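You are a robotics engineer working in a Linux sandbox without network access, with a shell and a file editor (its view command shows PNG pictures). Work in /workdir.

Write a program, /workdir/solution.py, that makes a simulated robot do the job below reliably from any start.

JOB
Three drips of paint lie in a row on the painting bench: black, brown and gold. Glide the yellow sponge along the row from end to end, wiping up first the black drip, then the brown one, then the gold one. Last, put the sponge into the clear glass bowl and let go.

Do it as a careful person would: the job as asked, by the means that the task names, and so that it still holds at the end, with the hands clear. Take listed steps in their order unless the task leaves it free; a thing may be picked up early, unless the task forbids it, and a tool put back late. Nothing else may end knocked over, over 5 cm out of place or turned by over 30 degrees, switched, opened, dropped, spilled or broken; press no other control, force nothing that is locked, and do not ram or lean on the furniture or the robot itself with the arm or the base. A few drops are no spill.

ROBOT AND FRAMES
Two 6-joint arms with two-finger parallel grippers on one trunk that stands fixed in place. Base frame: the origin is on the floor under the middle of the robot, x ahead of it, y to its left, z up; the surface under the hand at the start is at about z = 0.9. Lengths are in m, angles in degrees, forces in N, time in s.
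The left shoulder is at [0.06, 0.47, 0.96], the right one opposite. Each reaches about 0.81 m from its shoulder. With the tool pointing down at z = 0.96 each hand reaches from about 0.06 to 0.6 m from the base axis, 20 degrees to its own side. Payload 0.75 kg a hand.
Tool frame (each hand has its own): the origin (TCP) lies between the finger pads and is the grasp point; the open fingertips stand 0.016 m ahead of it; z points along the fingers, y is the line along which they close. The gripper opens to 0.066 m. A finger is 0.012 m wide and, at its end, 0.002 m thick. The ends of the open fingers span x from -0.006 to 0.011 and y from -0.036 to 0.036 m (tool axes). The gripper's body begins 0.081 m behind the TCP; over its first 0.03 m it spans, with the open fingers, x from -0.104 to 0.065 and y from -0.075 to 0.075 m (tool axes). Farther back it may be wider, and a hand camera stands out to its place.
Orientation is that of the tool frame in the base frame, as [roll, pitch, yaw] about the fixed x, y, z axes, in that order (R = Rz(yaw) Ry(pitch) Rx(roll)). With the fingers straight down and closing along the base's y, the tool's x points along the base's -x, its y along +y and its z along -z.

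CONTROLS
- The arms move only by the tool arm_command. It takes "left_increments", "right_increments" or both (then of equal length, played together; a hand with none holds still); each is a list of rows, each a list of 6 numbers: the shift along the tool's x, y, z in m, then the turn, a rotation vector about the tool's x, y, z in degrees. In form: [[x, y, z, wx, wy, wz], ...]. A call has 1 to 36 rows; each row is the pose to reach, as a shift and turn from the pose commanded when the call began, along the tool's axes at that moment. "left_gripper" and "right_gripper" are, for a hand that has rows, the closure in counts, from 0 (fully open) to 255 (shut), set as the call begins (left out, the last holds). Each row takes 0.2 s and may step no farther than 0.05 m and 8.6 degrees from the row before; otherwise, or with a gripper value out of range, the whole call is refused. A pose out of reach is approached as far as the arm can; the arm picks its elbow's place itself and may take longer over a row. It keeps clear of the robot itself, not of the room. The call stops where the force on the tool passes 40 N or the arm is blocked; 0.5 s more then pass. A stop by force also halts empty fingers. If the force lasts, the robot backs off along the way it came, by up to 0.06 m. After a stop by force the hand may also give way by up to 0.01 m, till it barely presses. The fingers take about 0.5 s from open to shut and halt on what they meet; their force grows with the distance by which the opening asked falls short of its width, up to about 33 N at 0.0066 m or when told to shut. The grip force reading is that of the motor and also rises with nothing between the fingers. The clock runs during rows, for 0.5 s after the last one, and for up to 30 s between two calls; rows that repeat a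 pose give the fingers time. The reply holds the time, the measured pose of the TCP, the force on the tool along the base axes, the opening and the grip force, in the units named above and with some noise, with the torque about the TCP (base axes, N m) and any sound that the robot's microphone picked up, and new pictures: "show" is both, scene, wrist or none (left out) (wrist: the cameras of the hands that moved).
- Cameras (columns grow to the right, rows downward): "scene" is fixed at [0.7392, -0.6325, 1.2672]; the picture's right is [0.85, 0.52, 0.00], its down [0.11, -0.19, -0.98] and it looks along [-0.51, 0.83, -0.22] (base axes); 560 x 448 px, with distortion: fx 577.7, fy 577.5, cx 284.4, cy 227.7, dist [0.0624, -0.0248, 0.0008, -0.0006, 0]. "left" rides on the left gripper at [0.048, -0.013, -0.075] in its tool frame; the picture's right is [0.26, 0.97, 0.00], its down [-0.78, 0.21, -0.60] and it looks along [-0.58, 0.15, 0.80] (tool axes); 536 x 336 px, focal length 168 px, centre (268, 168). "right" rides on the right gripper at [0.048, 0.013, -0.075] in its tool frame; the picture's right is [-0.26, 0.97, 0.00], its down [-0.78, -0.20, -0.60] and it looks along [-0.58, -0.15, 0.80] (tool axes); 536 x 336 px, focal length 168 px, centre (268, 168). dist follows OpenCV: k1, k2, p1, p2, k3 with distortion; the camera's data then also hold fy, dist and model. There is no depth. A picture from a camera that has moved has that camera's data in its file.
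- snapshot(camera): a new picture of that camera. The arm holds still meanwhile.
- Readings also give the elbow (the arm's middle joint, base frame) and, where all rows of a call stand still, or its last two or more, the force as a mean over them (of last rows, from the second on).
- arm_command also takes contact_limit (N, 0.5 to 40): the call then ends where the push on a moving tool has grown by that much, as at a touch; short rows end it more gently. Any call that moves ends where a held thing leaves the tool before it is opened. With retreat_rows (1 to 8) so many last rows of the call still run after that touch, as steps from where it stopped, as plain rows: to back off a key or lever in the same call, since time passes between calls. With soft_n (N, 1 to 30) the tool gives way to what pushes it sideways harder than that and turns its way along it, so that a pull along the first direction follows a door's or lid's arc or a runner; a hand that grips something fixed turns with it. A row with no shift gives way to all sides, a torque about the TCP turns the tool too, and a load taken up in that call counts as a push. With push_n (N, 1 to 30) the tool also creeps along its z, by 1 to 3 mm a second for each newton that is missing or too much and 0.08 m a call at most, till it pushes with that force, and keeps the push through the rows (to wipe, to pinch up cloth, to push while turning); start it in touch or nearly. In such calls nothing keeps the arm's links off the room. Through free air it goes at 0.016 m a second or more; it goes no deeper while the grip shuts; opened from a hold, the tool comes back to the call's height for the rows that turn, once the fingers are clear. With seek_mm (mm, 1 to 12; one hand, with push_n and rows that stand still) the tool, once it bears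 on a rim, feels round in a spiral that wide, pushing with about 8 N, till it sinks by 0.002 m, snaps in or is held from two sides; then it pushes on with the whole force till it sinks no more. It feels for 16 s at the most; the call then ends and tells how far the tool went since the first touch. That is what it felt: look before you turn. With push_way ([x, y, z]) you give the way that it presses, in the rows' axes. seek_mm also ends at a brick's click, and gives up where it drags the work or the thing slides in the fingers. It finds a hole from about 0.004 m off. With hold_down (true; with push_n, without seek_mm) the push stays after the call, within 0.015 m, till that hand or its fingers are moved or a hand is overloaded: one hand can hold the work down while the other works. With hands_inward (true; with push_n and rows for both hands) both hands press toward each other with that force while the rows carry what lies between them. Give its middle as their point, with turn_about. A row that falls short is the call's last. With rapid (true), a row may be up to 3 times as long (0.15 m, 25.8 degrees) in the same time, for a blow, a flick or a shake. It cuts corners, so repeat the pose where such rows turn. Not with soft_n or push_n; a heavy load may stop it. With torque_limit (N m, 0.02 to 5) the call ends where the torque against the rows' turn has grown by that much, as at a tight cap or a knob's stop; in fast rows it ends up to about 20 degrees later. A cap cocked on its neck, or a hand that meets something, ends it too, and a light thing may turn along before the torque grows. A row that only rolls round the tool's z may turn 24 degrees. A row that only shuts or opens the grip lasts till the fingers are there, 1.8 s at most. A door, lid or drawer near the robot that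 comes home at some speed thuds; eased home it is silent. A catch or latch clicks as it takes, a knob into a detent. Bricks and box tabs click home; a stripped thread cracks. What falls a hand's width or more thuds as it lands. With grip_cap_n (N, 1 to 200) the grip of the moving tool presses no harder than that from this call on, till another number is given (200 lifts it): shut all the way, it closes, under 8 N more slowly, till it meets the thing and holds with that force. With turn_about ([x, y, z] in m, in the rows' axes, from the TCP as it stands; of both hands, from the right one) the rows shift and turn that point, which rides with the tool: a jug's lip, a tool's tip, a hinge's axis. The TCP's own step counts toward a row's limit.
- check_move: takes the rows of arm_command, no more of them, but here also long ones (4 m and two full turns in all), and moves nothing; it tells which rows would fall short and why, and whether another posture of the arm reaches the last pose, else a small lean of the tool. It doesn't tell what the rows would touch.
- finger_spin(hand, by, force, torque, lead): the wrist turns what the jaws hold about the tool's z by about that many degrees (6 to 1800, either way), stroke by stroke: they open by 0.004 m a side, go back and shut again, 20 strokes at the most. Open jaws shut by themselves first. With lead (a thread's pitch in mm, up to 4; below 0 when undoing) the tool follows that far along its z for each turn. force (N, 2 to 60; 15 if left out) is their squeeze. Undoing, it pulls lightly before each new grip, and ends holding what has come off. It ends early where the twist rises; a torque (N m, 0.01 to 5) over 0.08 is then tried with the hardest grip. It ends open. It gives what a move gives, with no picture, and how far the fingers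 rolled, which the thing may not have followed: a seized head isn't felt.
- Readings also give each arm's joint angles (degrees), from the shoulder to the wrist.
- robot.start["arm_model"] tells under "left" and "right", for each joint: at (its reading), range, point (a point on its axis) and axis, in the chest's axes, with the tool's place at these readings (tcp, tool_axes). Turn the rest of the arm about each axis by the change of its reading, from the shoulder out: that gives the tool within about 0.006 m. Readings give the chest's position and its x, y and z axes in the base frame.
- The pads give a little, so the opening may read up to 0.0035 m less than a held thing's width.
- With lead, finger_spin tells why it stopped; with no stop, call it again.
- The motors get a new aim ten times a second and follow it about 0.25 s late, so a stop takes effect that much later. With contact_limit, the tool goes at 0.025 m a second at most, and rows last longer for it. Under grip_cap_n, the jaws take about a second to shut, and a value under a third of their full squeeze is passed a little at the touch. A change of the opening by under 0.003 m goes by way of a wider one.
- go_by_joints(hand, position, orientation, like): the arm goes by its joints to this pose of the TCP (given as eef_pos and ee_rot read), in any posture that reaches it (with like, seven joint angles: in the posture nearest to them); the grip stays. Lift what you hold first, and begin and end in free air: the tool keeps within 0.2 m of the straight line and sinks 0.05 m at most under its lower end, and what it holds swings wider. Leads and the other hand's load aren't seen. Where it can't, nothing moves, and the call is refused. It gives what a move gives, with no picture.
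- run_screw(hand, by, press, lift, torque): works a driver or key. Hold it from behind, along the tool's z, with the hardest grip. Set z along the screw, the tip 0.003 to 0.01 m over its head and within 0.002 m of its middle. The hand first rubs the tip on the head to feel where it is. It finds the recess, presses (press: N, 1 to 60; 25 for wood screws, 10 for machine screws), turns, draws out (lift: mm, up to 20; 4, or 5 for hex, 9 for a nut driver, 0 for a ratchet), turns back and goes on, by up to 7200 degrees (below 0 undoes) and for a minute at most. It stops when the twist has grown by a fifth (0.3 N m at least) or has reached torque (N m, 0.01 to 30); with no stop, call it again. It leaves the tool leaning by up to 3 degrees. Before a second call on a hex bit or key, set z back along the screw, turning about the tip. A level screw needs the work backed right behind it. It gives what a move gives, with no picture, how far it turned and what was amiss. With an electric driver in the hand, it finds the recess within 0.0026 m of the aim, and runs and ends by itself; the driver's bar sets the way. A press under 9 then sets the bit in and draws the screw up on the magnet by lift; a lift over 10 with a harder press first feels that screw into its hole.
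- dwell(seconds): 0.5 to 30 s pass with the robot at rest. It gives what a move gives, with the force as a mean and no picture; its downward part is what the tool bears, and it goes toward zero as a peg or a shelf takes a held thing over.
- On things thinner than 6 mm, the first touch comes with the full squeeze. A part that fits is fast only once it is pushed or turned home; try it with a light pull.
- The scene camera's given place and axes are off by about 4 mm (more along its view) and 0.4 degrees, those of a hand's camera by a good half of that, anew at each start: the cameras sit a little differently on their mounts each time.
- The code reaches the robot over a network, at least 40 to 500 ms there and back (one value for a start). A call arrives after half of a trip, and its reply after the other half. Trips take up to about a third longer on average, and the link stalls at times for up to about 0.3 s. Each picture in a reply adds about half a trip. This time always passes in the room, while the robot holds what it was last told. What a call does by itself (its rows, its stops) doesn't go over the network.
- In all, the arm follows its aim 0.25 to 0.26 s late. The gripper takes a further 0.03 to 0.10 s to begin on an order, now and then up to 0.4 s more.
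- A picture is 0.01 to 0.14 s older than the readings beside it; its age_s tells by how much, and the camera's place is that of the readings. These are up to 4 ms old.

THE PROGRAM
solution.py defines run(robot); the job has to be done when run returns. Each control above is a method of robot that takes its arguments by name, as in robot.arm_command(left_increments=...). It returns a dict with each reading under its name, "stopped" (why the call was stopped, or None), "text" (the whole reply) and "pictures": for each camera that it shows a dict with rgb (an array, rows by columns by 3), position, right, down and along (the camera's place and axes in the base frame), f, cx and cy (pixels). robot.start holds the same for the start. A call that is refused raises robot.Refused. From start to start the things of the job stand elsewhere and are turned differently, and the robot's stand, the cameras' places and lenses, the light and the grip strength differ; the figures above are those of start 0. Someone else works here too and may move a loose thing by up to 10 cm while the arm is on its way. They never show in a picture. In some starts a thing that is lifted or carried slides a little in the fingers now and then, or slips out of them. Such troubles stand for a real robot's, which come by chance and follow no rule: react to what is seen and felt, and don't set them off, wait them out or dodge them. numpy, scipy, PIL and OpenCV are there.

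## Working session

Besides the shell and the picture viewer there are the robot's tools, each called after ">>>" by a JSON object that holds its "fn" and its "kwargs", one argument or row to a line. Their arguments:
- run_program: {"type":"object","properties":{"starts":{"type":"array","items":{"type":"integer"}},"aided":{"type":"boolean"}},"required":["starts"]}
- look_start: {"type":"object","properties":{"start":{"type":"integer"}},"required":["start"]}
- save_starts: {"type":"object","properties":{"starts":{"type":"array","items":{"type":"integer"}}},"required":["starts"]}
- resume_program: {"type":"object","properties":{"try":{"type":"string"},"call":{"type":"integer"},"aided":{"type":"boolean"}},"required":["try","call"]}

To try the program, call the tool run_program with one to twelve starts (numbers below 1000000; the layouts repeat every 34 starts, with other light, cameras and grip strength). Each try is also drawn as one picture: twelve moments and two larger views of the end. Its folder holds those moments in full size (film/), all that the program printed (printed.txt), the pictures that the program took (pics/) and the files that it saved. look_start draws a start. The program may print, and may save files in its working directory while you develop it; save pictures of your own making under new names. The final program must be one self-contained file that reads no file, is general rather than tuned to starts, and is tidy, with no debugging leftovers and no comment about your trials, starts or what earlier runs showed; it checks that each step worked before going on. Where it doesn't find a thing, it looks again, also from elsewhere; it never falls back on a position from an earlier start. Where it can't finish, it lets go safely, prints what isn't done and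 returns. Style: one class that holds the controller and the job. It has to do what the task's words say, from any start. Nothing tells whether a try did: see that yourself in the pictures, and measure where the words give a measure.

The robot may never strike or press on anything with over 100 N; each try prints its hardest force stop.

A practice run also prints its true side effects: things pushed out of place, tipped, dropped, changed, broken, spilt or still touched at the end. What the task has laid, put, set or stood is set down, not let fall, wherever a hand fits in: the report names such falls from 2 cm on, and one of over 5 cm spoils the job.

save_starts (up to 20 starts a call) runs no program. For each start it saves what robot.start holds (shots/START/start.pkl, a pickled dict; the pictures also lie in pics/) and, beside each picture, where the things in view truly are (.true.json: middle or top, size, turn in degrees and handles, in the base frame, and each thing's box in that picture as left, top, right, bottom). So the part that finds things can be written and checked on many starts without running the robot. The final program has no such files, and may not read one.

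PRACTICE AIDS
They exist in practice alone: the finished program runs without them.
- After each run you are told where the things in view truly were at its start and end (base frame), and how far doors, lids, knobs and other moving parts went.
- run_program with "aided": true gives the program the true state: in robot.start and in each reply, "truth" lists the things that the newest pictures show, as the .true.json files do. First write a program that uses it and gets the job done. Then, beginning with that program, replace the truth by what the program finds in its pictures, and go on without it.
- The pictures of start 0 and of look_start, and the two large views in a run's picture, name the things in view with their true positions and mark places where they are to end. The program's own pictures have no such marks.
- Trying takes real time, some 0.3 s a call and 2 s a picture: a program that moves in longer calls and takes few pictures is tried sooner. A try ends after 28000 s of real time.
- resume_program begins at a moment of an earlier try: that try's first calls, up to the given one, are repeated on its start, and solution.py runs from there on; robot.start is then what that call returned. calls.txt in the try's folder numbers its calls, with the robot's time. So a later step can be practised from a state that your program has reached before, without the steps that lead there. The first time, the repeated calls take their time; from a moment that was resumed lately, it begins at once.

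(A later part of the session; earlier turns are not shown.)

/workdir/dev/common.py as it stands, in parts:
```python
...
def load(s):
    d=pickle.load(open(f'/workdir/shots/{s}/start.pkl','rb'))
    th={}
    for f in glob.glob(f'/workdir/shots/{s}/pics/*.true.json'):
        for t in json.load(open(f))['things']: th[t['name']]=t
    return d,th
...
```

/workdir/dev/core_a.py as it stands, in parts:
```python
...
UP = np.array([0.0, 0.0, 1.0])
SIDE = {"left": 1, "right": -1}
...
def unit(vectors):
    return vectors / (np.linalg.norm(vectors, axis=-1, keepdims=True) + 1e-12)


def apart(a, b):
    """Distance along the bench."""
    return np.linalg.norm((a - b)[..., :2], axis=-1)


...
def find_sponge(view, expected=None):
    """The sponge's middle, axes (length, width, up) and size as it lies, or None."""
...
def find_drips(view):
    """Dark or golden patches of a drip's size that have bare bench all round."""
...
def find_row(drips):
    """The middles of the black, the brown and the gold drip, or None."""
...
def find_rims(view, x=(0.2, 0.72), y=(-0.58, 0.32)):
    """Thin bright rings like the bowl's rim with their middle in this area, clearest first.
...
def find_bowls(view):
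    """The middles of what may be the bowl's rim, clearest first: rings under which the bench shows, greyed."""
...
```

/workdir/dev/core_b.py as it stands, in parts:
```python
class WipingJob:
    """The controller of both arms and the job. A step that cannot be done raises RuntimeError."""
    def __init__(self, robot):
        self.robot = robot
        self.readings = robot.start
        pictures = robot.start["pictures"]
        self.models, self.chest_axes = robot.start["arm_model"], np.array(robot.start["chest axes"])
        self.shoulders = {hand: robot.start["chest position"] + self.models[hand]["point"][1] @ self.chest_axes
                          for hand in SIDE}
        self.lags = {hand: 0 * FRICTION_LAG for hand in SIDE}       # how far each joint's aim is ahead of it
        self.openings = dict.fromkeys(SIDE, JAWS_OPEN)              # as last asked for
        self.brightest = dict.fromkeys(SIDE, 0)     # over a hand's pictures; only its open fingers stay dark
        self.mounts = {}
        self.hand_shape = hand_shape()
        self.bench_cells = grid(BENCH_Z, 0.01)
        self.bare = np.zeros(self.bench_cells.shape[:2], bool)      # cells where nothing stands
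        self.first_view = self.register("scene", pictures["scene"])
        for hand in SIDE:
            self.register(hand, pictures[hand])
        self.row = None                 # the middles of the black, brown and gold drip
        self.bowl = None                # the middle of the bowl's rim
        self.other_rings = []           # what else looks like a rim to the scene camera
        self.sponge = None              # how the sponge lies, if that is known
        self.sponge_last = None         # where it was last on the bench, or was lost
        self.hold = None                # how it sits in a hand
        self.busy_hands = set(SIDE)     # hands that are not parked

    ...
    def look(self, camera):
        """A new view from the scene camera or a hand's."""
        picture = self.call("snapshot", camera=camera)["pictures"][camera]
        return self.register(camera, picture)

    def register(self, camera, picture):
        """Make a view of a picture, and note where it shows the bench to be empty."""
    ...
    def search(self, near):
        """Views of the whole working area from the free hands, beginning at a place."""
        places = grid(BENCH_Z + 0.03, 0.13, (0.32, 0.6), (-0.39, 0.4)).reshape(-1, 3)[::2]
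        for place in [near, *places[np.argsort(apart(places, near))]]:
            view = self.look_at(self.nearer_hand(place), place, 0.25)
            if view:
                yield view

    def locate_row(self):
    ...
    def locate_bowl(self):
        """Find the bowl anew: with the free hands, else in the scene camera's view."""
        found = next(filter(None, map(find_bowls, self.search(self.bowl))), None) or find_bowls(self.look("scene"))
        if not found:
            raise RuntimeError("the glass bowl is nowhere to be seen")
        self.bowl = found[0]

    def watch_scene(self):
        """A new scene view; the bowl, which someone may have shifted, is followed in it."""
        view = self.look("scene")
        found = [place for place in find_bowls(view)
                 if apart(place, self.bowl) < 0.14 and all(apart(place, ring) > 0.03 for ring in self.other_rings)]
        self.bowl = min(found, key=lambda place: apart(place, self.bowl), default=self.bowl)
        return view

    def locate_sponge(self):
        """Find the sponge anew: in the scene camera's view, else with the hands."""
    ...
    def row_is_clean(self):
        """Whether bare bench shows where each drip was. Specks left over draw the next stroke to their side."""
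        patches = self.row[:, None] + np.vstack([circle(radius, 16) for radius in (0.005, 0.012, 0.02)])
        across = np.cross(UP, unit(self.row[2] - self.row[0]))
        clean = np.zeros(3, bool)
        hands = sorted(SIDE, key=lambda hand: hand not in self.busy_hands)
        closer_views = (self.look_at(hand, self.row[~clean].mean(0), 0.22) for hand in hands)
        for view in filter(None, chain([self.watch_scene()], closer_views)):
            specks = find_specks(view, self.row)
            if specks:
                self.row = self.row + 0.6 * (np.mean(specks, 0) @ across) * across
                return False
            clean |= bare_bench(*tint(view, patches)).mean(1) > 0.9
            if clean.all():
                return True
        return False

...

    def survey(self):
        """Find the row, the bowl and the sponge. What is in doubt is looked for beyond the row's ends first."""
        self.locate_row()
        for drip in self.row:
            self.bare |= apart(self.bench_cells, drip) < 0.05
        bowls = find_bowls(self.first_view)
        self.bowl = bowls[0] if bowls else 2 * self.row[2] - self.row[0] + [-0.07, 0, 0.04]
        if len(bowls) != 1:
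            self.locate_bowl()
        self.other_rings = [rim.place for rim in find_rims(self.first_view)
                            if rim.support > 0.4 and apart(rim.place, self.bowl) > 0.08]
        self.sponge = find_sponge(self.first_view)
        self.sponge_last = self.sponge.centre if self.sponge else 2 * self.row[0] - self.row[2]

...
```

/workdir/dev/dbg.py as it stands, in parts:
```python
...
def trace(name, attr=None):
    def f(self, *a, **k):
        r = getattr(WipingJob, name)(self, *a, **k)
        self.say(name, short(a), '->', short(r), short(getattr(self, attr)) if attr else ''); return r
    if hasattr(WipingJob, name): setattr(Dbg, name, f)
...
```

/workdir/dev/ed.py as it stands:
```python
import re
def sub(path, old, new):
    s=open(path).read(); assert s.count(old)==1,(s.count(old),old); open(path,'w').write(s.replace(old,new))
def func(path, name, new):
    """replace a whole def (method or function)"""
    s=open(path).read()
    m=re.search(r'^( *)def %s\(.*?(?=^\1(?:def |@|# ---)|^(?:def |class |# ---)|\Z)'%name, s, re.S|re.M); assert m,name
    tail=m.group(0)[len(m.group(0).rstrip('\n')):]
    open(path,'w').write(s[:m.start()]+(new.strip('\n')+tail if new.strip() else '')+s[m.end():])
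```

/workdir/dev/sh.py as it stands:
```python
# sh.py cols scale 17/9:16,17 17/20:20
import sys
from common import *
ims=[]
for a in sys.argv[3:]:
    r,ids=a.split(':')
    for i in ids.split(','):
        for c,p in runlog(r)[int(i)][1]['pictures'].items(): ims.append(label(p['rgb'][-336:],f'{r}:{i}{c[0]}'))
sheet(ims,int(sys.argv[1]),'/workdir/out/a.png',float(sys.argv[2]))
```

```bash
cd /workdir/dev; cat > t58.py <<'E'
import sys,os,pickle
from common import load
exec(open('core_a.py').read()+open('core_b.py').read())
from multiprocessing import Pool
def truth(s):
    th={}
    for q in (s%34,s%34+34,s): th.update(load(q)[1])
    return th
def one(s):
    d,_=load(s); th=truth(s); j=WipingJob(Record(start=d)); v=j.first_view
    b=np.array([t for n,t in th.items() if 'glass' in n][0]['centre']); sp=find_sponge(v); dr=find_drips(v)
    hv={h:j.register(h,d['pictures'][h]) for h in SIDE}
    return s,dict(b=b,sp=np.array(th['sponge']['centre']),row=find_row(dr),drips=[x.centre for x in dr],bowls=find_bowls(v),sponge=sp and sp.centre,size=sp and sp.size,hb={h:find_bowls(w) for h,w in hv.items()},cam=v['position'])
if __name__=='__main__':
  S=sorted(int(x) for x in os.listdir('/workdir/shots') if x.isdigit())
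  with Pool(2) as p: pickle.dump(dict(p.map(one,S)),open('t58.pkl','wb'))
E
cat > t59.py <<'E'
import pickle,numpy as np
np.set_printoptions(precision=3,suppress=True,linewidth=200)
R=pickle.load(open('t58.pkl','rb')); ap=lambda a,b:np.linalg.norm((a-b)[...,:2],axis=-1)
print(len(R))
print('bowl missed',sum(not any(ap(q,r['b'])<.04 for q in r['bowls']) for r in R.values()))
print('bowl false',[(s,len(r['bowls']),q[:2]) for s,r in R.items() for q in r['bowls'] if ap(q,r['b'])>.04])
print('hand bowl seen',sum(any(ap(q,r['b'])<.04 for h in r['hb'].values() for q in h) for r in R.values()),'false',[(s,q[:2]) for s,r in R.items() for h in r['hb'].values() for q in h if ap(q,r['b'])>.04])
print('sponge missed',sum(r['sponge'] is None for r in R.values()),'false',[(s,r['sponge']-r['sp'],r['size'][2]) for s,r in R.items() if r['sponge'] is not None and (ap(r['sponge'],r['sp'])>.03 or r['size'][2]>.04)])
M={l:np.median([r['row'] for s,r in R.items() if s%34==l and r['row'] is not None],0) for l in range(34)}
print('row missed',[(s,len(r['drips'])) for s,r in R.items() if r['row'] is None])
E={s:(r['row']-M[s%34])[:,:2]*1000 for s,r in R.items() if r['row'] is not None}
print('row sd',np.std(list(E.values()),0).ravel(),[(s,e.round().ravel()) for s,e in E.items() if abs(e[:,0]).max()>15 or abs(e[:,1]).max()>25])
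print('false drips',[(s,q[:2],r['row'] is None) for s,r in R.items() for q in r['drips'] if ap(M[s%34],q).min()>.035])
pickle.dump(M,open('rows.pkl','wb'))
E
time python3 t58.py; python3 t59.py
```

```text
241
bowl missed 14
bowl false [(18, 2, array([ 0.287, -0.455])), (36, 2, array([ 0.443, -0.368])), (128, 1, array([ 0.455, -0.453])), (153, 1, array([ 0.399, -0.324])), (159, 1, array([ 0.501, -0.358])), (188182, 1, array([ 0.609, -0.007]))]
hand bowl seen 120 false []
sponge missed 4 false []
row missed [(1, 2), (14, 2), (25, 2), (29, 0), (37, 2), (58, 2), (63, 2), (67, 2), (78, 2), (120, 2), (122, 2), (127, 2), (131, 1), (135, 2), (146, 2), (150, 2), (165, 0), (168, 2), (173, 2), (199, 0), (500013, 2), (500014, 2), (500018, 2), (500025, 2), (500027, 2), (500029, 2), (500038, 2), (500052, 2)]
row sd [5.753 8.001 5.784 7.887 5.861 8.211] [(20, array([ -0., -27.,  -0., -29.,   0., -32.])), (105, array([-1., 34., -1., 30., -2., 27.])), (126, array([16.,  4., 16.,  5., 19.,  2.])), (159, array([  6., -25.,   6., -28.,   7., -33.])), (198, array([-14.,  -1., -15.,  -2., -15.,  -3.])), (500006, array([-18.,  -2., -19.,  -6., -20., -12.]))]
false drips [(13, array([ 0.657, -0.004]), False), (76, array([0.646, 0.043]), False), (122, array([0.442, 0.059]), True), (137, array([ 0.649, -0.038]), False), (160, array([0.691, 0.624]), False), (171, array([ 0.774, -0.341]), False), (190, array([ 0.64, -0.03]), False), (500027, array([0.509, 0.106]), True), (500032, array([0.702, 0.015]), False)]
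real	2m31.022s
user	4m38.966s
sys	0m11.734s
```

```bash
cd /workdir/dev; cat > t60.py <<'E'
import pickle,numpy as np,glob,re
np.set_printoptions(precision=3,suppress=True,linewidth=200)
R=pickle.load(open('t58.pkl','rb')); ap=lambda a,b:np.linalg.norm((a-b)[...,:2],axis=-1)
e=np.array([ap(q,r['b']) for r in R.values() for q in r['bowls']]); print('scene',np.percentile(e[e<.1],[50,80,90,95,99])*1000)
e=np.array([(q-r['b'])[:2] for r in R.values() for h in r['hb'].values() for q in h]); print('hand start',np.percentile(ap(e,0),[50,80,90,95,99])*1000,e.mean(0))
for s in (128,153,159,122,500027,105): r=R[s]; print(s,r['cam'],r['b'][:2],r['bowls'],(r['sponge']-r['sp'])[:2] if r['sponge'] is not None else None)
M=pickle.load(open('rows.pkl','rb'))
for s in (122,500027): print(np.array(R[s]['drips'])[:,:2].ravel(),M[s%34][:,:2].ravel())
out=[]
for f in sorted(glob.glob('/workdir/runs/0[34]*/trace.txt')):
    s=int(re.search(r'start(\d+)',f).group(1)); m=re.search(r'locate_bowl.*\[([-\d. ]+)\]',open(f).read())
    if m: out.append((s,*((np.array(m.group(1).split(),float)-R[s%34]['b'])[:2]*1000).round().astype(int).tolist()))
print(sorted(set(out)))
E
python3 t60.py
```

```text
scene [ 8.776 15.257 20.702 26.412 40.537]
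hand start [14.452 19.209 31.144 34.548 35.723] [-0.004  0.002]
128 [0.775 0.826 1.394] [ 0.449 -0.395] [array([ 0.455, -0.453,  0.979])] [ 0.002 -0.003]
153 [0.804 0.736 1.267] [ 0.412 -0.284] [array([ 0.399, -0.324,  0.979])] [0.003 0.   ]
159 [0.284 0.85  1.354] [ 0.495 -0.31 ] [array([ 0.501, -0.358,  0.979])] [ 0.001 -0.007]
122 [ 0.242 -0.935  1.278] [ 0.361 -0.345] [array([ 0.358, -0.361,  0.979])] [-0.004 -0.013]
500027 [ 0.804 -1.151  1.323] [ 0.495 -0.31 ] [array([ 0.498, -0.323,  0.979])] None
105 [ 0.746 -0.814  1.246] [ 0.368 -0.177] [array([ 0.363, -0.156,  0.979])] [ 0.015 -0.012]
[ 0.442  0.059  0.443 -0.029] [ 0.447  0.094  0.447  0.001  0.447 -0.09 ]
[0.509 0.106 0.509 0.017] [ 0.499  0.144  0.499  0.051  0.499 -0.038]
[(18, -1, 13), (36, -2, 5), (36, -1, 5), (40, 0, 6), (57, -20, -12)]
```

```bash
cd /workdir/dev; python3 - <<'E'
from ed import *
func('core_b.py','survey','''    def survey(self):
        """Find the row, the bowl and the sponge. What doesn't show is looked for beyond the row's ends first."""
        self.locate_row()
        for drip in self.row:
            self.bare |= apart(self.bench_cells, drip) < 0.05
        # From afar the glass is faint and easily mistaken, so a hand always takes a closer look.
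        bowls = find_bowls(self.first_view)
        self.bowl = bowls[0] if bowls else 2 * self.row[2] - self.row[0] + [-0.07, 0, 0.04]
        self.locate_bowl()
        self.known_rings = [rim.place for rim in find_rims(self.first_view) if rim.support > 0.4]
        self.sponge = find_sponge(self.first_view)
        self.sponge_last = self.sponge.centre if self.sponge else 2 * self.row[0] - self.row[2]
''')
func('core_b.py','watch_scene','''    def watch_scene(self):
        """A new scene view. A rim that newly shows near the bowl's place means that someone has shifted it."""
        view = self.look("scene")
        found = [place for place in find_bowls(view)
                 if apart(place, self.bowl) < 0.15 and all(apart(place, ring) > 0.02 for ring in self.known_rings)]
        self.known_rings += found
        self.bowl = min(found, key=lambda place: apart(place, self.bowl), default=self.bowl)
        return view
''')
sub('core_b.py','''        self.other_rings = []           # what else looks like a rim to the scene camera''',
'''        self.known_rings = []           # where the scene camera has seen something like a rim''')
sub('core_b.py','''        across = np.cross(UP, unit(self.row[2] - self.row[0]))
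        clean''','''        clean''')
sub('core_b.py','''self.row + 0.6 * (np.mean(specks, 0) @ across) * across''','''self.row + 0.6 * np.mean(specks, 0)''')
sub('core_b.py','draw the next stroke to their side','draw the next stroke toward them')
E
cat > t61.py <<'E'
from t58 import *
R=pickle.load(open('t58.pkl','rb'))
def two(s):
    v=load(s)[0]['pictures']['scene']; Q=find_rims(v); b=R[s]['b']
    return s,[(int(apart(q.place,b)*1000),round(float(q.support),2)) for q in Q if q.support>.4 and apart(q.place,b)<.15]
with Pool(2) as p: O=p.map(two,list(R)[::3])
print(len(O),[o for o in O if len(o[1])!=1])
E
python3 t61.py
```

```text
81 [(9, [(5, 1.0), (118, 0.57), (121, 0.47), (122, 0.42)]), (18, [(26, 0.79), (145, 0.77), (129, 0.72)]), (48, [(14, 0.98), (82, 0.43)]), (54, [(3, 1.0), (144, 0.45)]), (66, [(16, 0.95), (146, 0.55), (48, 0.42)]), (72, [(6, 0.86), (57, 0.41)]), (119, [(18, 0.89), (145, 0.49)]), (125, [(5, 1.0), (124, 0.47)]), (128, [(57, 0.64), (45, 0.6), (14, 0.58), (24, 0.55)]), (149, [(16, 1.0), (141, 0.4)]), (158, [(8, 0.95), (135, 0.47)]), (173, [(2, 0.96), (114, 0.44)]), (179, [(7, 0.78), (127, 0.5), (136, 0.42)]), (182, [(9, 0.92), (109, 0.49)]), (191, [(21, 0.89), (131, 0.52)]), (197, [(7, 0.99), (145, 0.53), (109, 0.48)]), (500002, [(28, 0.95), (143, 0.47)]), (500014, [(7, 0.93), (135, 0.44), (129, 0.41)]), (500023, [(4, 0.85), (70, 0.47)]), (500047, [(7, 0.95), (144, 0.46)]), (500056, [(5, 0.86), (141, 0.57), (124, 0.5)]), (500059, [(14, 0.93), (135, 0.56)])]
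```

```bash
cd /workdir/dev; cat core_a.py core_b.py dbg.py > ../solution.py; grep -n other_rings ../solution.py; python3 - <<'E'
import pickle
R=pickle.load(open('t58.pkl','rb'))
print('no sponge',[s for s,r in R.items() if r['sponge'] is None]); print('no bowl',[s for s,r in R.items() if not r['bowls']])
E
```

```text
no sponge [135, 144, 500027, 500043]
no bowl [20, 40, 57, 114, 126, 176, 196, 500000, 500022, 500024]
```

>>> {"fn": "run_program", "kwargs": {
  "starts": [188182,128,153,159,122,500027,131,165,199,105,500006,126],
  "aided": true
}}

```text
start 188182: the program ran to its end; ended at 153 s after 128 calls; force stops 0; side effects: none; picture: runs/056_start188182/film.png
truly, at the start (base frame, m): sponge middle [0.537, 0.265, 0.916]; glass test bowl middle [0.449, -0.395, 0.94], turned 83.0 degrees; kitchen scale tare button middle [0.614, -0.275, 0.919], slid to -0.0 (shut 0.0, open 0.002); mint green paintbrush middle [0.637, 0.555, 0.904], turned -12.0 degrees
truly, at the end (base frame, m): sponge middle [0.514, -0.114, 0.933]; glass test bowl middle [0.449, -0.395, 0.94], turned 83.0 degrees; kitchen scale tare button middle [0.614, -0.275, 0.919], slid to -0.0 (shut 0.0, open 0.002)
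truly, parts that move: kitchen scale tare button slides from 0 (shut) to 2 (open) mm: -0 at the start, -0 to -0 on the way, -0 at the end; turntable plate turns from 0 (shut) to 360 (open) degrees: 0 at the start, 0 to 0 on the way, 0 at the end; airbrush power button slides from 0 (shut) to 2 (open) mm: -0 at the start, -0 to -0 on the way, -0 at the end; dial turns from 0 (shut) to 355 (open) degrees: 0 at the start, 0 to 0 on the way, 0 at the end
Not done: wiping up the drips and putting the sponge into the bowl (the sponge could not be gripped).

start 128: the program ran to its end; ended at 143 s after 132 calls; force stops 0; side effects: none; picture: runs/056_start128/film.png
truly, at the start (base frame, m): sponge middle [0.537, 0.265, 0.916]; glass test bowl middle [0.449, -0.395, 0.94], turned 83.0 degrees; mint green paintbrush middle [0.637, 0.555, 0.904], turned -12.0 degrees
truly, at the end (base frame, m): sponge middle [0.448, -0.395, 0.941]; glass test bowl middle [0.449, -0.395, 0.94], turned 83.0 degrees; mint green paintbrush middle [0.637, 0.555, 0.904], turned -12.0 degrees; kitchen scale tare button middle [0.614, -0.275, 0.919], slid to -0.0 (shut 0.0, open 0.002)
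truly, parts that move: kitchen scale tare button slides from 0 (shut) to 2 (open) mm: -0 at the start, -0 to -0 on the way, -0 at the end; turntable plate turns from 0 (shut) to 360 (open) degrees: 0 at the start, 0 to 0 on the way, 0 at the end; airbrush power button slides from 0 (shut) to 2 (open) mm: -0 at the start, -0 to -0 on the way, -0 at the end; dial turns from 0 (shut) to 355 (open) degrees: 0 at the start, 0 to 0 on the way, 0 at the end

start 153: the program ran to its end; ended at 144 s after 131 calls; force stops 0; side effects: none; picture: runs/056_start153/film.png
truly, at the start (base frame, m): sponge middle [0.454, 0.348, 0.916]; glass test bowl middle [0.412, -0.284, 0.94], turned 170.0 degrees; kitchen scale tare button middle [0.614, -0.175, 0.919], slid to -0.0 (shut 0.0, open 0.002)
truly, at the end (base frame, m): sponge middle [0.412, -0.284, 0.941]; glass test bowl middle [0.412, -0.284, 0.94], turned 170.0 degrees
truly, parts that move: kitchen scale tare button slides from 0 (shut) to 2 (open) mm: -0 at the start, -0 to -0 on the way, -0 at the end; turntable plate turns from 0 (shut) to 360 (open) degrees: 0 at the start, 0 to 0 on the way, 0 at the end; dial turns from 0 (shut) to 355 (open) degrees: 0 at the start, 0 to 0 on the way, 0 at the end

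start 159: the program ran to its end; ended at 119 s after 116 calls; force stops 0; side effects: none; picture: runs/056_start159/film.png
truly, at the start (base frame, m): sponge middle [0.469, 0.351, 0.916]; glass test bowl middle [0.495, -0.31, 0.94], turned 83.0 degrees; blue mould plunger middle [0.64, 0.155, 0.932], turned -90.0 degrees; shower steamer middle [0.68, -0.475, 0.921], turned -90.0 degrees
truly, at the end (base frame, m): sponge middle [0.495, -0.309, 0.941]; glass test bowl middle [0.495, -0.31, 0.94], turned 83.0 degrees
truly, parts that move: kitchen scale tare button slides from 0 (shut) to 2 (open) mm: -0 at the start, -0 to -0 on the way, -0 at the end; dial turns from 0 (shut) to 355 (open) degrees: 0 at the start, 0 to 0 on the way, 0 at the end

start 122: the program ran to its end; ended at 171 s after 145 calls; force stops 0; side effects: none; picture: runs/056_start122/film.png
truly, at the start (base frame, m): sponge middle [0.328, 0.255, 0.916]; glass test bowl middle [0.361, -0.345, 0.94], turned -142.0 degrees; blue mould plunger middle [0.59, 0.105, 0.932], turned -90.0 degrees; kitchen scale tare button middle [0.564, -0.225, 0.919], slid to -0.0 (shut 0.0, open 0.002)
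truly, at the end (base frame, m): sponge middle [0.36, -0.344, 0.941]; glass test bowl middle [0.361, -0.345, 0.94], turned -142.0 degrees; mint green paintbrush middle [0.587, 0.605, 0.904], turned -12.0 degrees; shower steamer middle [0.63, -0.525, 0.921], turned -90.0 degrees; shower steamer middle [0.63, -0.6, 0.921], turned -90.0 degrees; kitchen scale tare button middle [0.564, -0.225, 0.919], slid to -0.0 (shut 0.0, open 0.002); pink weighing bowl middle [0.65, -0.355, 0.926], turned -90.0 degrees
truly, parts that move: kitchen scale tare button slides from 0 (shut) to 2 (open) mm: -0 at the start, -0 to -0 on the way, -0 at the end; dial turns from 0 (shut) to 355 (open) degrees: 0 at the start, 0 to 0 on the way, 0 at the end

start 500027: the program ran to its end; ended at 172 s after 116 calls; force stops 0; side effects: none; picture: runs/056_start500027/film.png
truly, at the start (base frame, m): sponge middle [0.469, 0.351, 0.916]; glass test bowl middle [0.495, -0.31, 0.94], turned 83.0 degrees; kitchen scale tare button middle [0.614, -0.175, 0.919], slid to -0.0 (shut 0.0, open 0.002)
truly, at the end (base frame, m): sponge middle [0.495, -0.31, 0.941]; glass test bowl middle [0.495, -0.31, 0.94], turned 83.0 degrees
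truly, parts that move: kitchen scale tare button slides from 0 (shut) to 2 (open) mm: -0 at the start, -0 to -0 on the way, -0 at the end; turntable plate turns from 0 (shut) to 360 (open) degrees: 0 at the start, 0 to 0 on the way, 0 at the end; dial turns from 0 (shut) to 355 (open) degrees: 0 at the start, 0 to 0 on the way, 0 at the end

start 131: the program ran to its end; ended at 174 s after 123 calls; force stops 0; side effects: none; picture: runs/056_start131/film.png
truly, at the start (base frame, m): sponge middle [0.331, 0.168, 0.916]; glass test bowl middle [0.304, -0.222, 0.94], turned 6.0 degrees; blue mould plunger middle [0.59, 0.105, 0.932], turned -90.0 degrees
truly, at the end (base frame, m): sponge middle [0.304, -0.222, 0.941]; glass test bowl middle [0.304, -0.222, 0.94], turned 6.0 degrees; shower steamer middle [0.63, -0.525, 0.921], turned -90.0 degrees; shower steamer middle [0.63, -0.6, 0.921], turned -90.0 degrees; pink weighing bowl middle [0.65, -0.355, 0.926], turned -90.0 degrees
truly, parts that move: kitchen scale tare button slides from 0 (shut) to 2 (open) mm: -0 at the start, -0 to -0 on the way, -0 at the end; dial turns from 0 (shut) to 355 (open) degrees: 0 at the start, 0 to 0 on the way, 0 at the end

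start 165: the program ran to its end; ended at 138 s after 122 calls; force stops 0; side effects: none; picture: runs/056_start165/film.png
truly, at the start (base frame, m): sponge middle [0.331, 0.168, 0.916]; glass test bowl middle [0.304, -0.222, 0.94], turned 6.0 degrees; blue mould plunger middle [0.59, 0.105, 0.932], turned -90.0 degrees
truly, at the end (base frame, m): sponge middle [0.303, -0.221, 0.941]; glass test bowl middle [0.304, -0.222, 0.94], turned 6.0 degrees; shower steamer middle [0.63, -0.525, 0.921], turned -90.0 degrees; shower steamer middle [0.63, -0.6, 0.921], turned -90.0 degrees; pink weighing bowl middle [0.65, -0.355, 0.926], turned -90.0 degrees
truly, parts that move: kitchen scale tare button slides from 0 (shut) to 2 (open) mm: -0 at the start, -0 to -0 on the way, -0 at the end; dial turns from 0 (shut) to 355 (open) degrees: 0 at the start, 0 to 0 on the way, 0 at the end

start 199: the program ran to its end; ended at 164 s after 120 calls; force stops 0; side effects: none; picture: runs/056_start199/film.png
truly, at the start (base frame, m): sponge middle [0.331, 0.168, 0.916]; glass test bowl middle [0.304, -0.222, 0.94], turned 6.0 degrees; blue mould plunger middle [0.59, 0.105, 0.932], turned -90.0 degrees
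truly, at the end (base frame, m): sponge middle [0.301, -0.219, 0.936]; glass test bowl middle [0.304, -0.222, 0.94], turned 6.0 degrees; shower steamer middle [0.63, -0.525, 0.921], turned -90.0 degrees; shower steamer middle [0.63, -0.6, 0.921], turned -90.0 degrees; pink weighing bowl middle [0.65, -0.355, 0.926], turned -90.0 degrees
truly, parts that move: kitchen scale tare button slides from 0 (shut) to 2 (open) mm: -0 at the start, -0 to -0 on the way, -0 at the end; dial turns from 0 (shut) to 355 (open) degrees: 0 at the start, 0 to 0 on the way, 0 at the end

start 105: the program ran to its end; ended at 143 s after 99 calls; force stops 0; side effects: none; picture: runs/056_start105/film.png
truly, at the start (base frame, m): sponge middle [0.346, 0.296, 0.916]; glass test bowl middle [0.368, -0.177, 0.94], turned 14.0 degrees; blue mould plunger middle [0.59, 0.205, 0.932], turned -90.0 degrees; shower steamer middle [0.63, -0.5, 0.921], turned -90.0 degrees; shower steamer middle [0.63, -0.425, 0.921], turned -90.0 degrees; teaspoon middle [0.605, 0.065, 0.907], turned -6.0 degrees; blue mould sleeve middle [0.65, 0.31, 0.937], turned -90.0 degrees
truly, at the end (base frame, m): sponge middle [0.368, -0.177, 0.942]; glass test bowl middle [0.368, -0.177, 0.94], turned 14.0 degrees; shower steamer middle [0.63, -0.5, 0.921], turned -90.0 degrees; shower steamer middle [0.63, -0.425, 0.921], turned -90.0 degrees
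truly, parts that move: kitchen scale tare button slides from 0 (shut) to 2 (open) mm: -0 at the start, -0 to -0 on the way, -0 at the end; dial turns from 0 (shut) to 355 (open) degrees: 0 at the start, 0 to 0 on the way, 0 at the end

start 500006: the program ran to its end; ended at 131 s after 94 calls; force stops 0; side effects: none; picture: runs/056_start500006/film.png
truly, at the start (base frame, m): sponge middle [0.49, 0.38, 0.916]; glass test bowl middle [0.43, -0.193, 0.94], turned 24.0 degrees; blue mould plunger middle [0.64, 0.155, 0.932], turned -90.0 degrees; shower steamer middle [0.68, -0.475, 0.921], turned -90.0 degrees
truly, at the end (base frame, m): sponge middle [0.43, -0.193, 0.94]; glass test bowl middle [0.43, -0.193, 0.94], turned 24.0 degrees
truly, parts that move: kitchen scale tare button slides from 0 (shut) to 2 (open) mm: -0 at the start, -0 to -0 on the way, -0 at the end; turntable plate turns from 0 (shut) to 360 (open) degrees: 0 at the start, 0 to 0 on the way, 0 at the end; dial turns from 0 (shut) to 355 (open) degrees: 0 at the start, 0 to 0 on the way, 0 at the end

start 126: the program ran to its end; ended at 120 s after 99 calls; force stops 0; side effects: none; picture: runs/056_start126/film.png
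truly, at the start (base frame, m): sponge middle [0.381, 0.256, 0.916]; glass test bowl middle [0.422, -0.335, 0.94], turned -152.0 degrees; mint green paintbrush middle [0.587, 0.555, 0.904], turned -12.0 degrees; kitchen scale tare button middle [0.564, -0.275, 0.919], slid to -0.0 (shut 0.0, open 0.002); blue mould plunger middle [0.59, 0.055, 0.932], turned -90.0 degrees; teaspoon middle [0.605, -0.085, 0.907], turned -6.0 degrees
truly, at the end (base frame, m): sponge middle [0.422, -0.335, 0.941]; glass test bowl middle [0.422, -0.335, 0.94], turned -152.0 degrees; kitchen scale tare button middle [0.564, -0.275, 0.919], slid to -0.0 (shut 0.0, open 0.002); shower steamer middle [0.63, -0.575, 0.921], turned -90.0 degrees; pink weighing bowl middle [0.65, -0.405, 0.926], turned -90.0 degrees
truly, parts that move: kitchen scale tare button slides from 0 (shut) to 2 (open) mm: -0 at the start, -0 to -0 on the way, -0 at the end; turntable plate turns from 0 (shut) to 360 (open) degrees: 0 at the start, 0 to 0 on the way, 0 at the end; dial turns from 0 (shut) to 355 (open) degrees: 0 at the start, 0 to 0 on the way, 0 at the end
```

```bash
cd /workdir/dev; python3 t41.py 56; ./tr 56 188182 0 200 q | grep -v ' miss' | cut -c1-130
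```

```text
105:o l20_G-9_+C r0B+oI
122:oooo l50_G-10_00000+C r0B+oI
126:o l50^G2_+C r0B+oI
128:o l0^+ r45_G-14_+C r0B+oI
131:ooooooo l50_G-5_+oC r0B+oI
153:o l0_+ l45^G-8_+C r0B+oI
159:o l50_G-6_+C r0B+oI
165:oooo l50_G-3_0+oC r0B+oI
188182:ooooo l0_+ r50~_G-21XS r50XS r50XS r50XS r50XS r50XS r50XS r50XS r50X
199:oooo l50_G-4_+oC r10B0+oI
500006:o l30_G-3^+C r0B+oI
500027:oooooS l45_G-7_+C r0B+oI
0 locate_row () -> None [[0.493 0.046 0.9 ] [0.493 -0.046 0.9 ] [0.492 -0.136 0.9 ]]
1 TRUE BOWL [0.449,-0.395,0.94]
5 look_at (right,[0.609 -0.007 0.979],0.250) -> view 
8 look_at (right,[0.58 -0.13 0.93],0.250) -> view 
13 look_at (left,[0.58 0.13 0.93],0.250) -> view 
16 look_at (left,[0.45 0. 0.93],0.250) -> view 
21 look_at (right,[0.45 -0.26 0.93],0.250) -> view 
21 locate_bowl () -> None [0.433 -0.382 0.979]
21 survey () -> None [0.433 -0.382 0.979]
21 wiping_grips () -> ((right,50),(right,45),(right,40)) 
26 SS 0.006 
29 SS 0.003 
36 SS 0.011 
36 astride (left) -> True 
40 pick (left,0,334.559,1) -> True 
40 plan_handover (((right,50),(right,45),(right,40))) -> ([0.425 0.15 0.9 ],-124.199) 
48 touch_down ([0.425 0.15 0.9 ],-124.199) -> True 
54 clear_of_sponge (left) -> True 
54 let_go (left,{[0.426 0.15 0.915] [0. 0. -124.5]}) -> None 
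61 SS 0.015 
64 SS 0.001 
71 SS 0.009 
71 astride (right) -> True 
75 pick (right,50,54.682,1) -> True 
78 !! stopped in row 1 (right hand): the held thing left the tool; the commanded pose is now the measured one
87 touch_down ([0.494 0.116 0.9 ],37.486) -> True 
94 glide () -> False 
94 wiping_grips () -> ((right,50),(right,45),(right,40)) 
95 locate_sponge () -> None {[0.506 -0.107 0.932] [0. 0. 137.4] size=(0.095,0.032,0.065) 0.645}
98 SS inf 
98 pick (right,50,317.357,1) -> False 
99 locate_sponge () -> None {[0.506 -0.107 0.932] [-0. -0. -42.8] size=(0.095,0.032,0.065) 0.667}
102 SS inf 
102 pick (right,50,-42.806,1) -> False 
103 locate_sponge () -> None {[0.506 -0.107 0.932] [-0. -0. -42.9] size=(0.095,0.032,0.065) 0.694}
106 SS inf 
106 pick (right,50,-42.851,1) -> False 
107 locate_sponge () -> None {[0.506 -0.107 0.932] [0. 0. 137.2] size=(0.095,0.032,0.065) 0.669}
110 SS inf 
110 pick (right,50,317.234,1) -> False 
111 locate_sponge () -> None {[0.506 -0.107 0.932] [-0. -0. -42.8] size=(0.095,0.032,0.065) 0.671}
114 SS inf 
114 pick (right,50,-42.757,1) -> False 
115 locate_sponge () -> None {[0.506 -0.107 0.932] [0. 0. 137.2] size=(0.095,0.032,0.065) 0.671}
118 SS inf 
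118 pick (right,50,317.220,1) -> False 
119 locate_sponge () -> None {[0.506 -0.106 0.932] [-0. -0. -42.8] size=(0.095,0.032,0.065) 0.674}
122 SS inf 
122 pick (right,50,-42.798,1) -> False 
123 locate_sponge () -> None {[0.506 -0.107 0.932] [0. 0. 137.3] size=(0.095,0.032,0.065) 0.676}
126 SS inf 
126 pick (right,50,317.254,1) -> False 
```

```bash
cd /workdir/dev; ./tr 56 188182 64 98 | grep -v watch_scene; python3 sh.py 3 0.9 56/188182:71,95,98
```

```text
64 SS 0.001 
65 . r 1 [0.4429,0.1182,0.9716] [145.0,45.3,-149.8] F [15.9,18.6,1.5] 0.0658 0.1 [0.427,0.142,0.916]
66 . r 1 [0.4363,0.1199,0.9582] [147.1,45.7,-147.8] F [17.1,20.4,-1.3] 0.0658 0.1 [0.427,0.142,0.916]
67 . r 1 [0.4304,0.1237,0.9532] [150.7,46.7,-145.7] F [18.6,22.0,-1.1] 0.0658 0.1 [0.424,0.145,0.916]
68 . r 1 [0.4245,0.1264,0.9509] [157.5,48.2,-140.5] F [18.0,24.2,-1.9] 0.0658 0.0 [0.421,0.148,0.917]
69 . r 2 [0.4218,0.1292,0.9501] [167.3,50.3,-133.1] F [2.3,2.8,-6.8] 0.0658 0.1 [0.42,0.148,0.917]
70 . r 1 [0.4186,0.1334,0.9542] [175.5,51.6,-127.0] F [-11.4,-20.2,-1.9] 0.0658 0.1 [0.418,0.15,0.918]
70 miss [0. 1. 10.]
71 SS 0.009 
71 astride (right) -> True 
72 . r 1 [0.4193,0.1301,0.9423] [-177.7,50.1,-121.7] F [-12.2,-23.8,-0.2] 0.0658 0.1 [0.42,0.149,0.918]
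73 . r 1 [0.4195,0.1322,0.9357] [-177.6,49.9,-121.4] F [-10.7,-20.9,2.7] 0.0658 0.0 [0.42,0.149,0.918]
74 . r 1 [0.4195,0.1347,0.9375] [-177.5,50.5,-120.8] F [-5.4,-10.6,4.0] 0.045 4.3 [0.42,0.15,0.918]
75 pick (right,50,54.682,1) -> True 
77 . r 2 [0.4165,0.1335,0.9534] [-177.7,48.3,-121.2] F [5.5,8.3,-4.3] 0.0315 2.4 [0.424,0.146,0.925]
77 miss [-3. -1. -19.]
78 . r 1 [0.4171,0.1335,0.9553] [-177.6,48.5,-121.2] F [-2.1,-6.1,-0.1] 0.0335 2.1 [0.425,0.146,0.926]
78 !! stopped in row 1 (right hand): the held thing left the tool; the commanded pose is now the measured one
80 . r 1 [0.4177,0.1355,0.958] [-177.5,49.3,-120.8] F [3.6,7.2,-6.3] 0.0326 1.9 [0.426,0.148,0.927]
80 miss [-2. 1. -15.]
81 . r 4 [0.4873,0.111,0.9893] [-178.5,51.7,-140.9] F [-16.7,-28.1,-4.7] 0.0326 1.7 [0.498,0.119,0.963]
81 miss [0. -1. 17.]
82 . r 2 [0.4886,0.1133,0.9628] [-177.5,50.6,-139.8] F [0.4,-1.2,3.7] 0.0326 1.6 [0.499,0.121,0.936]
83 . r 1 [0.4856,0.1129,0.9426] [-176.6,49.8,-139.0] F [18.1,32.3,1.6] 0.0327 1.6 [0.496,0.12,0.921]
83 miss [-1. 1. -10.]
84 . r 1 [0.486,0.1121,0.9426] [-177.1,50.7,-139.4] F [17.4,32.5,1.2] 0.0327 1.4 [0.496,0.12,0.921]
85 . r 6 P [0.4867,0.1129,0.9363] [-177.3,51.7,-139.5] F [15.5,29.5,3.3] 0.0327 2.1 [0.496,0.121,0.918]
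86 . r 6 P [0.4872,0.1148,0.9323] [-177.4,52.8,-139.3] F [10.9,23.1,6.6] 0.0323 1.8 [0.497,0.122,0.916]
87 . r 6 P [0.4872,0.1151,0.9328] [-177.6,53.0,-139.4] F [6.8,17.7,6.6] 0.0323 1.4 [0.497,0.123,0.917]
87 touch_down ([0.494 0.116 0.9 ],37.486) -> True 
88 . r 3 P [0.4827,0.0801,0.932] [-178.0,50.7,-142.5] F [11.2,24.7,6.8] 0.0324 1.2 [0.493,0.092,0.918]
89 . r 20 P [0.4838,-0.1749,0.9162] [-177.7,49.5,-160.5] F [11.8,12.6,-1.0] 0.0324 0.8 [0.498,-0.133,0.936]
90 . r 1 P [0.4817,-0.1845,0.9162] [-177.6,49.6,-160.8] F [9.2,14.2,-0.2] 0.0324 1.4 [0.496,-0.131,0.934]
91 . r 1 P [0.4845,-0.1868,0.9163] [-177.7,50.3,-160.7] F [-3.1,0.8,8.3] 0.0318 0.0 [0.496,-0.131,0.933]
92 . r 5 [0.4868,-0.1883,1.0419] [-176.4,49.1,-159.7] F [0.3,0.4,-9.2] 0.0318 0.1 [0.504,-0.124,0.935]
92 miss [2. -2. -12.]
93 . r 1 [0.4871,-0.1883,1.0436] [-176.7,49.1,-159.9] F [0.2,0.0,-9.5] 0.0658 0.0 [0.514,-0.114,0.933]
94 glide () -> False 
94 wiping_grips () -> ((right,50),(right,45),(right,40)) 
95 locate_sponge () -> None {[0.506 -0.107 0.932] [0. 0. 137.4] size=(0.095,0.032,0.065) 0.645}
96 . r 12 [0.4487,-0.0674,1.0581] [147.4,46.0,113.1] F [-11.4,-23.1,-6.8] 0.0658 0.0 [0.514,-0.114,0.933]
97 . r 1 [0.4492,-0.0639,1.0473] [147.1,45.2,112.5] F [0.7,3.7,6.1] 0.0658 0.1 [0.514,-0.114,0.933]
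98 SS inf 
98 pick (right,50,317.357,1) -> False 
```

View /workdir/out/a.png

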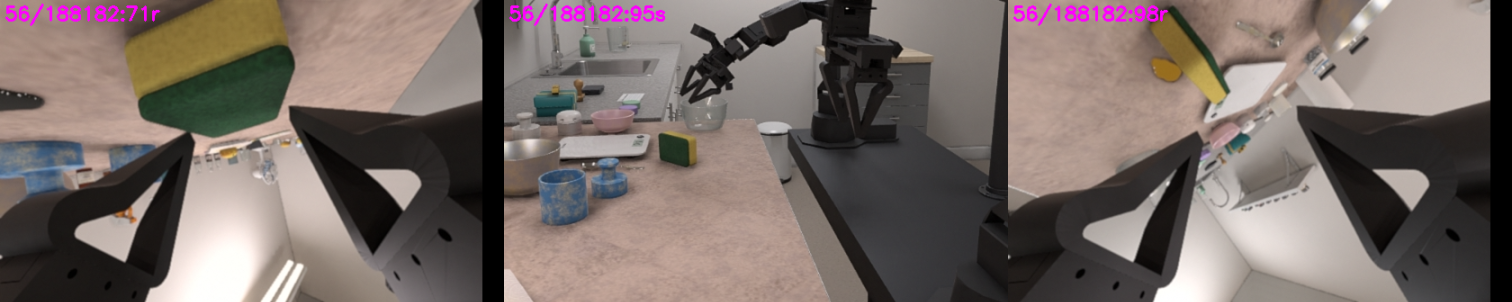

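```bash
cd /workdir/dev; cat > t62.py <<'E'
# per pick: true tip depth-ish (tcp z - sponge z), sponge z, width/force at pinch, at next touch-down and at end
import sys,re,glob,numpy as np
rows=[]
for n in sys.argv[1:]:
  for f in sorted(glob.glob(f'/workdir/runs/{int(n):03d}_*/trace.txt')):
    s=re.search(r'start(\d+)',f).group(1); cur=None; last=None
    for l in open(f):
        m=re.search(r'\. (.) (\d+) (P?) ?\[([-\d., ]+)\] \[([-\d., ]+)\].*\] ([\d.]+) ([-\d.]+) (\[[-\d., ]+\])? *$',l)
        if m:
            last=(float(m.group(4).split(',')[2]),float(m.group(6)),float(m.group(7)),eval(m.group(8))[2] if m.group(8) else np.nan)
            if cur is not None and last[1]<.062: cur['w'].append(last[1:3])
        elif 'sight_sponge' in l: pass
        elif '] pick' in l and 'True' in l:
            a=l.split('(')[1].split(','); cur=dict(r=f'{n}/{s}',i=int(l[1:].split()[0]),g=a[0][0]+a[1],p=last,w=[],glide=False); rows.append(cur)
        elif '] glide' in l and cur: cur['glide']=True; cur=None
        elif 'lower_into' in l or 'clear_of' in l: cur=None
W=np.array([[r['p'][1],r['p'][2],*r['w'][min(3,len(r['w'])-1)],*r['w'][-1]] for r in rows])
print(len(rows)); np.set_printoptions(precision=4,suppress=True,linewidth=200); print(np.percentile(W,[0,2,5,10,25,50,75,100],0))
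for r,w in zip(rows,W):
    if w[4]<.044 or r['p'][3]>.9165: print(r['r'],r['i'],r['g'],'G' if r['glide'] else '',f"z{r['p'][0]:.3f}/{r['p'][3]}",f'{w[0]*1000:.0f}/{w[1]}',' '.join(f'{a*1000:.0f}/{b:.0f}' for a,b in r['w'][:14]))
E
python3 t62.py 36 37 38 39 42 43 44 45 56
```

```text
153
[[0.045  3.5    0.0326 1.7    0.0318 0.1   ]
 [0.0461 3.8    0.0381 3.7    0.0381 3.708 ]
 [0.0466 3.9    0.0404 3.86   0.0405 4.    ]
 [0.0469 4.1    0.0424 4.1    0.0424 4.2   ]
 [0.0483 4.2    0.0453 4.2    0.0453 4.5   ]
 [0.0496 4.4    0.047  4.5    0.0474 5.    ]
 [0.0521 4.6    0.0499 4.9    0.0502 5.6   ]
 [0.054  6.     0.0532 6.2    0.0534 8.    ]]
36/46 90 r0  z0.927/0.916 50/4.1 42/4 41/5 41/6 41/6 41/5 41/5 41/6 41/5 41/6 41/6 41/6
37/45 23 l30 G z0.927/0.916 51/4.6 43/5 43/6 43/6 43/6 43/6 43/6 43/6 43/7 43/7 44/7
37/45 88 r0  z0.934/0.917 47/4.2 39/6 39/5 39/6 39/6 39/6 39/6 39/6 39/6 39/6 39/6 39/6 39/6 39/5 39/5
38/40 73 r40 G z0.933/0.917 50/4.7 50/4 50/5 50/5 50/5 50/4 50/6 50/5 51/5 51/5 51/5 51/5 51/5
39/44 110 r0  z0.933/0.917 47/4.8 46/4 46/4 46/4 46/4 46/4 46/4 46/4 46/4 46/4 46/4 46/4
39/47 86 r0  z0.931/0.917 48/4.4 46/4 46/5 46/5 46/5 46/4 46/4 46/4 46/4 46/4 46/4
39/49 114 r0  z0.932/0.917 47/4.6 47/4 47/4 47/4 47/4 47/4 47/4 47/4 47/4 47/4 47/4
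39/50 93 r0  z0.935/0.918 48/4.3 48/4 48/4 48/4 48/5 48/5 48/4 48/4 48/4 48/5 48/4 48/4
39/51 75 r0  z0.935/0.918 48/4.4 46/4 46/4 46/5 46/5 46/4 46/5 46/5 46/5 46/5 46/5 46/5
39/52 61 r50 G z0.932/0.918 53/4.5 53/4 53/4 53/4 53/4 53/4 53/4 53/5 53/4 53/5 53/6 52/5 53/6
39/55 72 r0  z0.928/0.916 48/4.6 42/5 41/6 41/5 41/6 41/5 41/6 41/6 41/6 41/6 41/5 41/6
39/58 86 r0  z0.932/0.917 46/4.6 46/4 46/4 46/4 46/5 46/5 46/4 46/5 46/4 46/5 46/5
42/52 54 r50 G z0.933/0.919 53/4.3 53/4 53/4 53/4 53/4 53/4 53/4 53/5 53/5 53/4 53/5 53/6 53/6
42/60 19 l0  z0.933/0.916 46/4.1 42/4 41/5 41/5 41/5 41/5 41/5 41/5 41/4 41/4
42/60 103 r0  z0.934/0.916 47/4.4 41/5 41/4 41/4 41/4 41/4 41/5 41/4 41/5 41/5 41/4 41/5
42/61 67 r0  z0.932/0.917 48/4.5 46/5 46/4 46/4 46/4 46/5 46/5 46/5 46/5 46/4 46/5
42/62 69 r0  z0.936/0.916 48/4.7 38/5 38/5 38/5 38/6 38/5 38/5 38/6 38/6 38/5 38/6
42/65 65 r0  z0.932/0.917 48/4.4 46/5 46/5 46/4 46/4 46/4 46/4 46/4 46/4 46/5 46/4
42/67 74 r0  z0.934/0.917 47/4.9 46/5 46/4 46/5 46/4 46/4 46/5 46/4 46/4 46/4 46/4 46/5
42/70 66 r0  z0.932/0.917 48/4.3 48/4 46/4 46/4 46/4 46/4 46/5 46/5 46/4 46/4 46/4
42/73 69 r0  z0.928/0.917 49/4.2 49/4 49/4 49/5 49/4 49/4 49/5 49/4 49/4 49/4 49/4
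43/2204 19 l0  z0.928/nan 46/5.3 43/5 41/6 41/6 41/5 41/6 41/6 41/6 41/6 41/6
43/2204 99 r0  z0.935/nan 47/5.1 40/6 38/6 38/6 38/6 38/6 38/5 38/6 38/6 38/6 38/5
44/2 19 l40 G z0.930/0.916 51/3.7 45/6 43/6 43/5 43/5 43/6 43/6 43/6 44/7 44/7 44/8
44/2 65 r0  z0.932/0.917 48/3.9 41/5 41/5 41/5 41/6 41/6 41/5 41/5 41/5 41/6 41/6
44/22 66 r20  z0.930/0.917 49/4.5 48/4 44/5 44/5 44/5 44/4 44/5 44/5 44/5 44/5 44/5
44/24 54 r35 G z0.938/0.917 49/4.1 48/5 48/4 48/4 48/4 48/5 48/4 49/6 49/5 48/5 48/6 48/5 48/5
44/4 69 r0  z0.931/0.917 49/4.1 48/4 48/4 48/4 48/4 48/4 48/4 48/4 48/5 48/5 48/4
44/7 160 r0  z0.935/0.917 47/3.9 44/5 44/5 44/5 44/4 44/5 44/4 44/4 44/4 44/5 44/5 44/5
44/9 66 r0  z0.930/0.916 48/4.6 46/4 42/6 42/4 42/5 42/5 42/5 42/5 42/5 42/5 42/4 42/5
45/18 24 l0  z0.933/0.916 47/4.7 49/4 40/5 39/6 38/6 38/6 37/6 38/7 37/6 37/6
45/18 58 r30 G z0.936/0.917 50/4.4 42/6 42/6 42/5 42/6 42/6 42/7 42/7 42/7 42/8 42/7 42/7
45/18 107 r0  z0.930/0.916 48/4.7 48/4 40/5 40/6 40/5 40/6 40/6 40/5 40/5 40/6 40/6 40/6
45/7 94 r0  z0.933/0.916 48/4.0 44/4 44/5 44/4 44/4 44/4 44/4 44/5 44/5 44/4 44/5 44/4
56/105 24 l20 G z0.931/0.916 49/4.3 40/6 39/6 39/6 39/5 39/6 39/6 39/6 40/7 40/7 40/8
56/105 71 r0  z0.936/0.917 46/4.6 38/6 37/6 37/5 37/6 37/6 37/5 37/5 37/6 37/5 37/5 37/5
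56/122 119 r0  z0.932/0.916 47/4.6 43/5 43/5 43/5 43/5 43/4 43/5 43/4 43/5 43/5 43/5 43/4
56/128 108 r0  z0.934/0.916 47/4.9 44/4 44/5 44/4 44/4 44/4 44/4 44/4 44/4 44/4 44/4
56/131 45 l50 G z0.928/0.917 52/4.5 52/5 52/5 52/4 52/4 52/4 53/4 53/5 53/4 53/5 53/4 53/5
56/153 105 r0  z0.934/0.916 46/4.5 44/4 44/4 44/5 44/4 44/4 44/5 44/4 44/4 44/4 44/4 44/5
56/188182 40 l0  z0.930/0.916 48/4.1 44/4 44/4 44/4 44/5 44/5 44/4 44/5 44/5 44/4 44/5
56/188182 75 r50 G z0.938/0.918 45/4.3 32/2 34/2 33/2 33/2 33/2 33/2 33/1 33/2 32/2 32/1 32/1 32/1 32/1 32/0
56/500006 70 r0  z0.935/0.918 47/4.1 47/5 47/4 47/4 47/5 47/4 47/4 47/4 47/4 47/4 47/4
```

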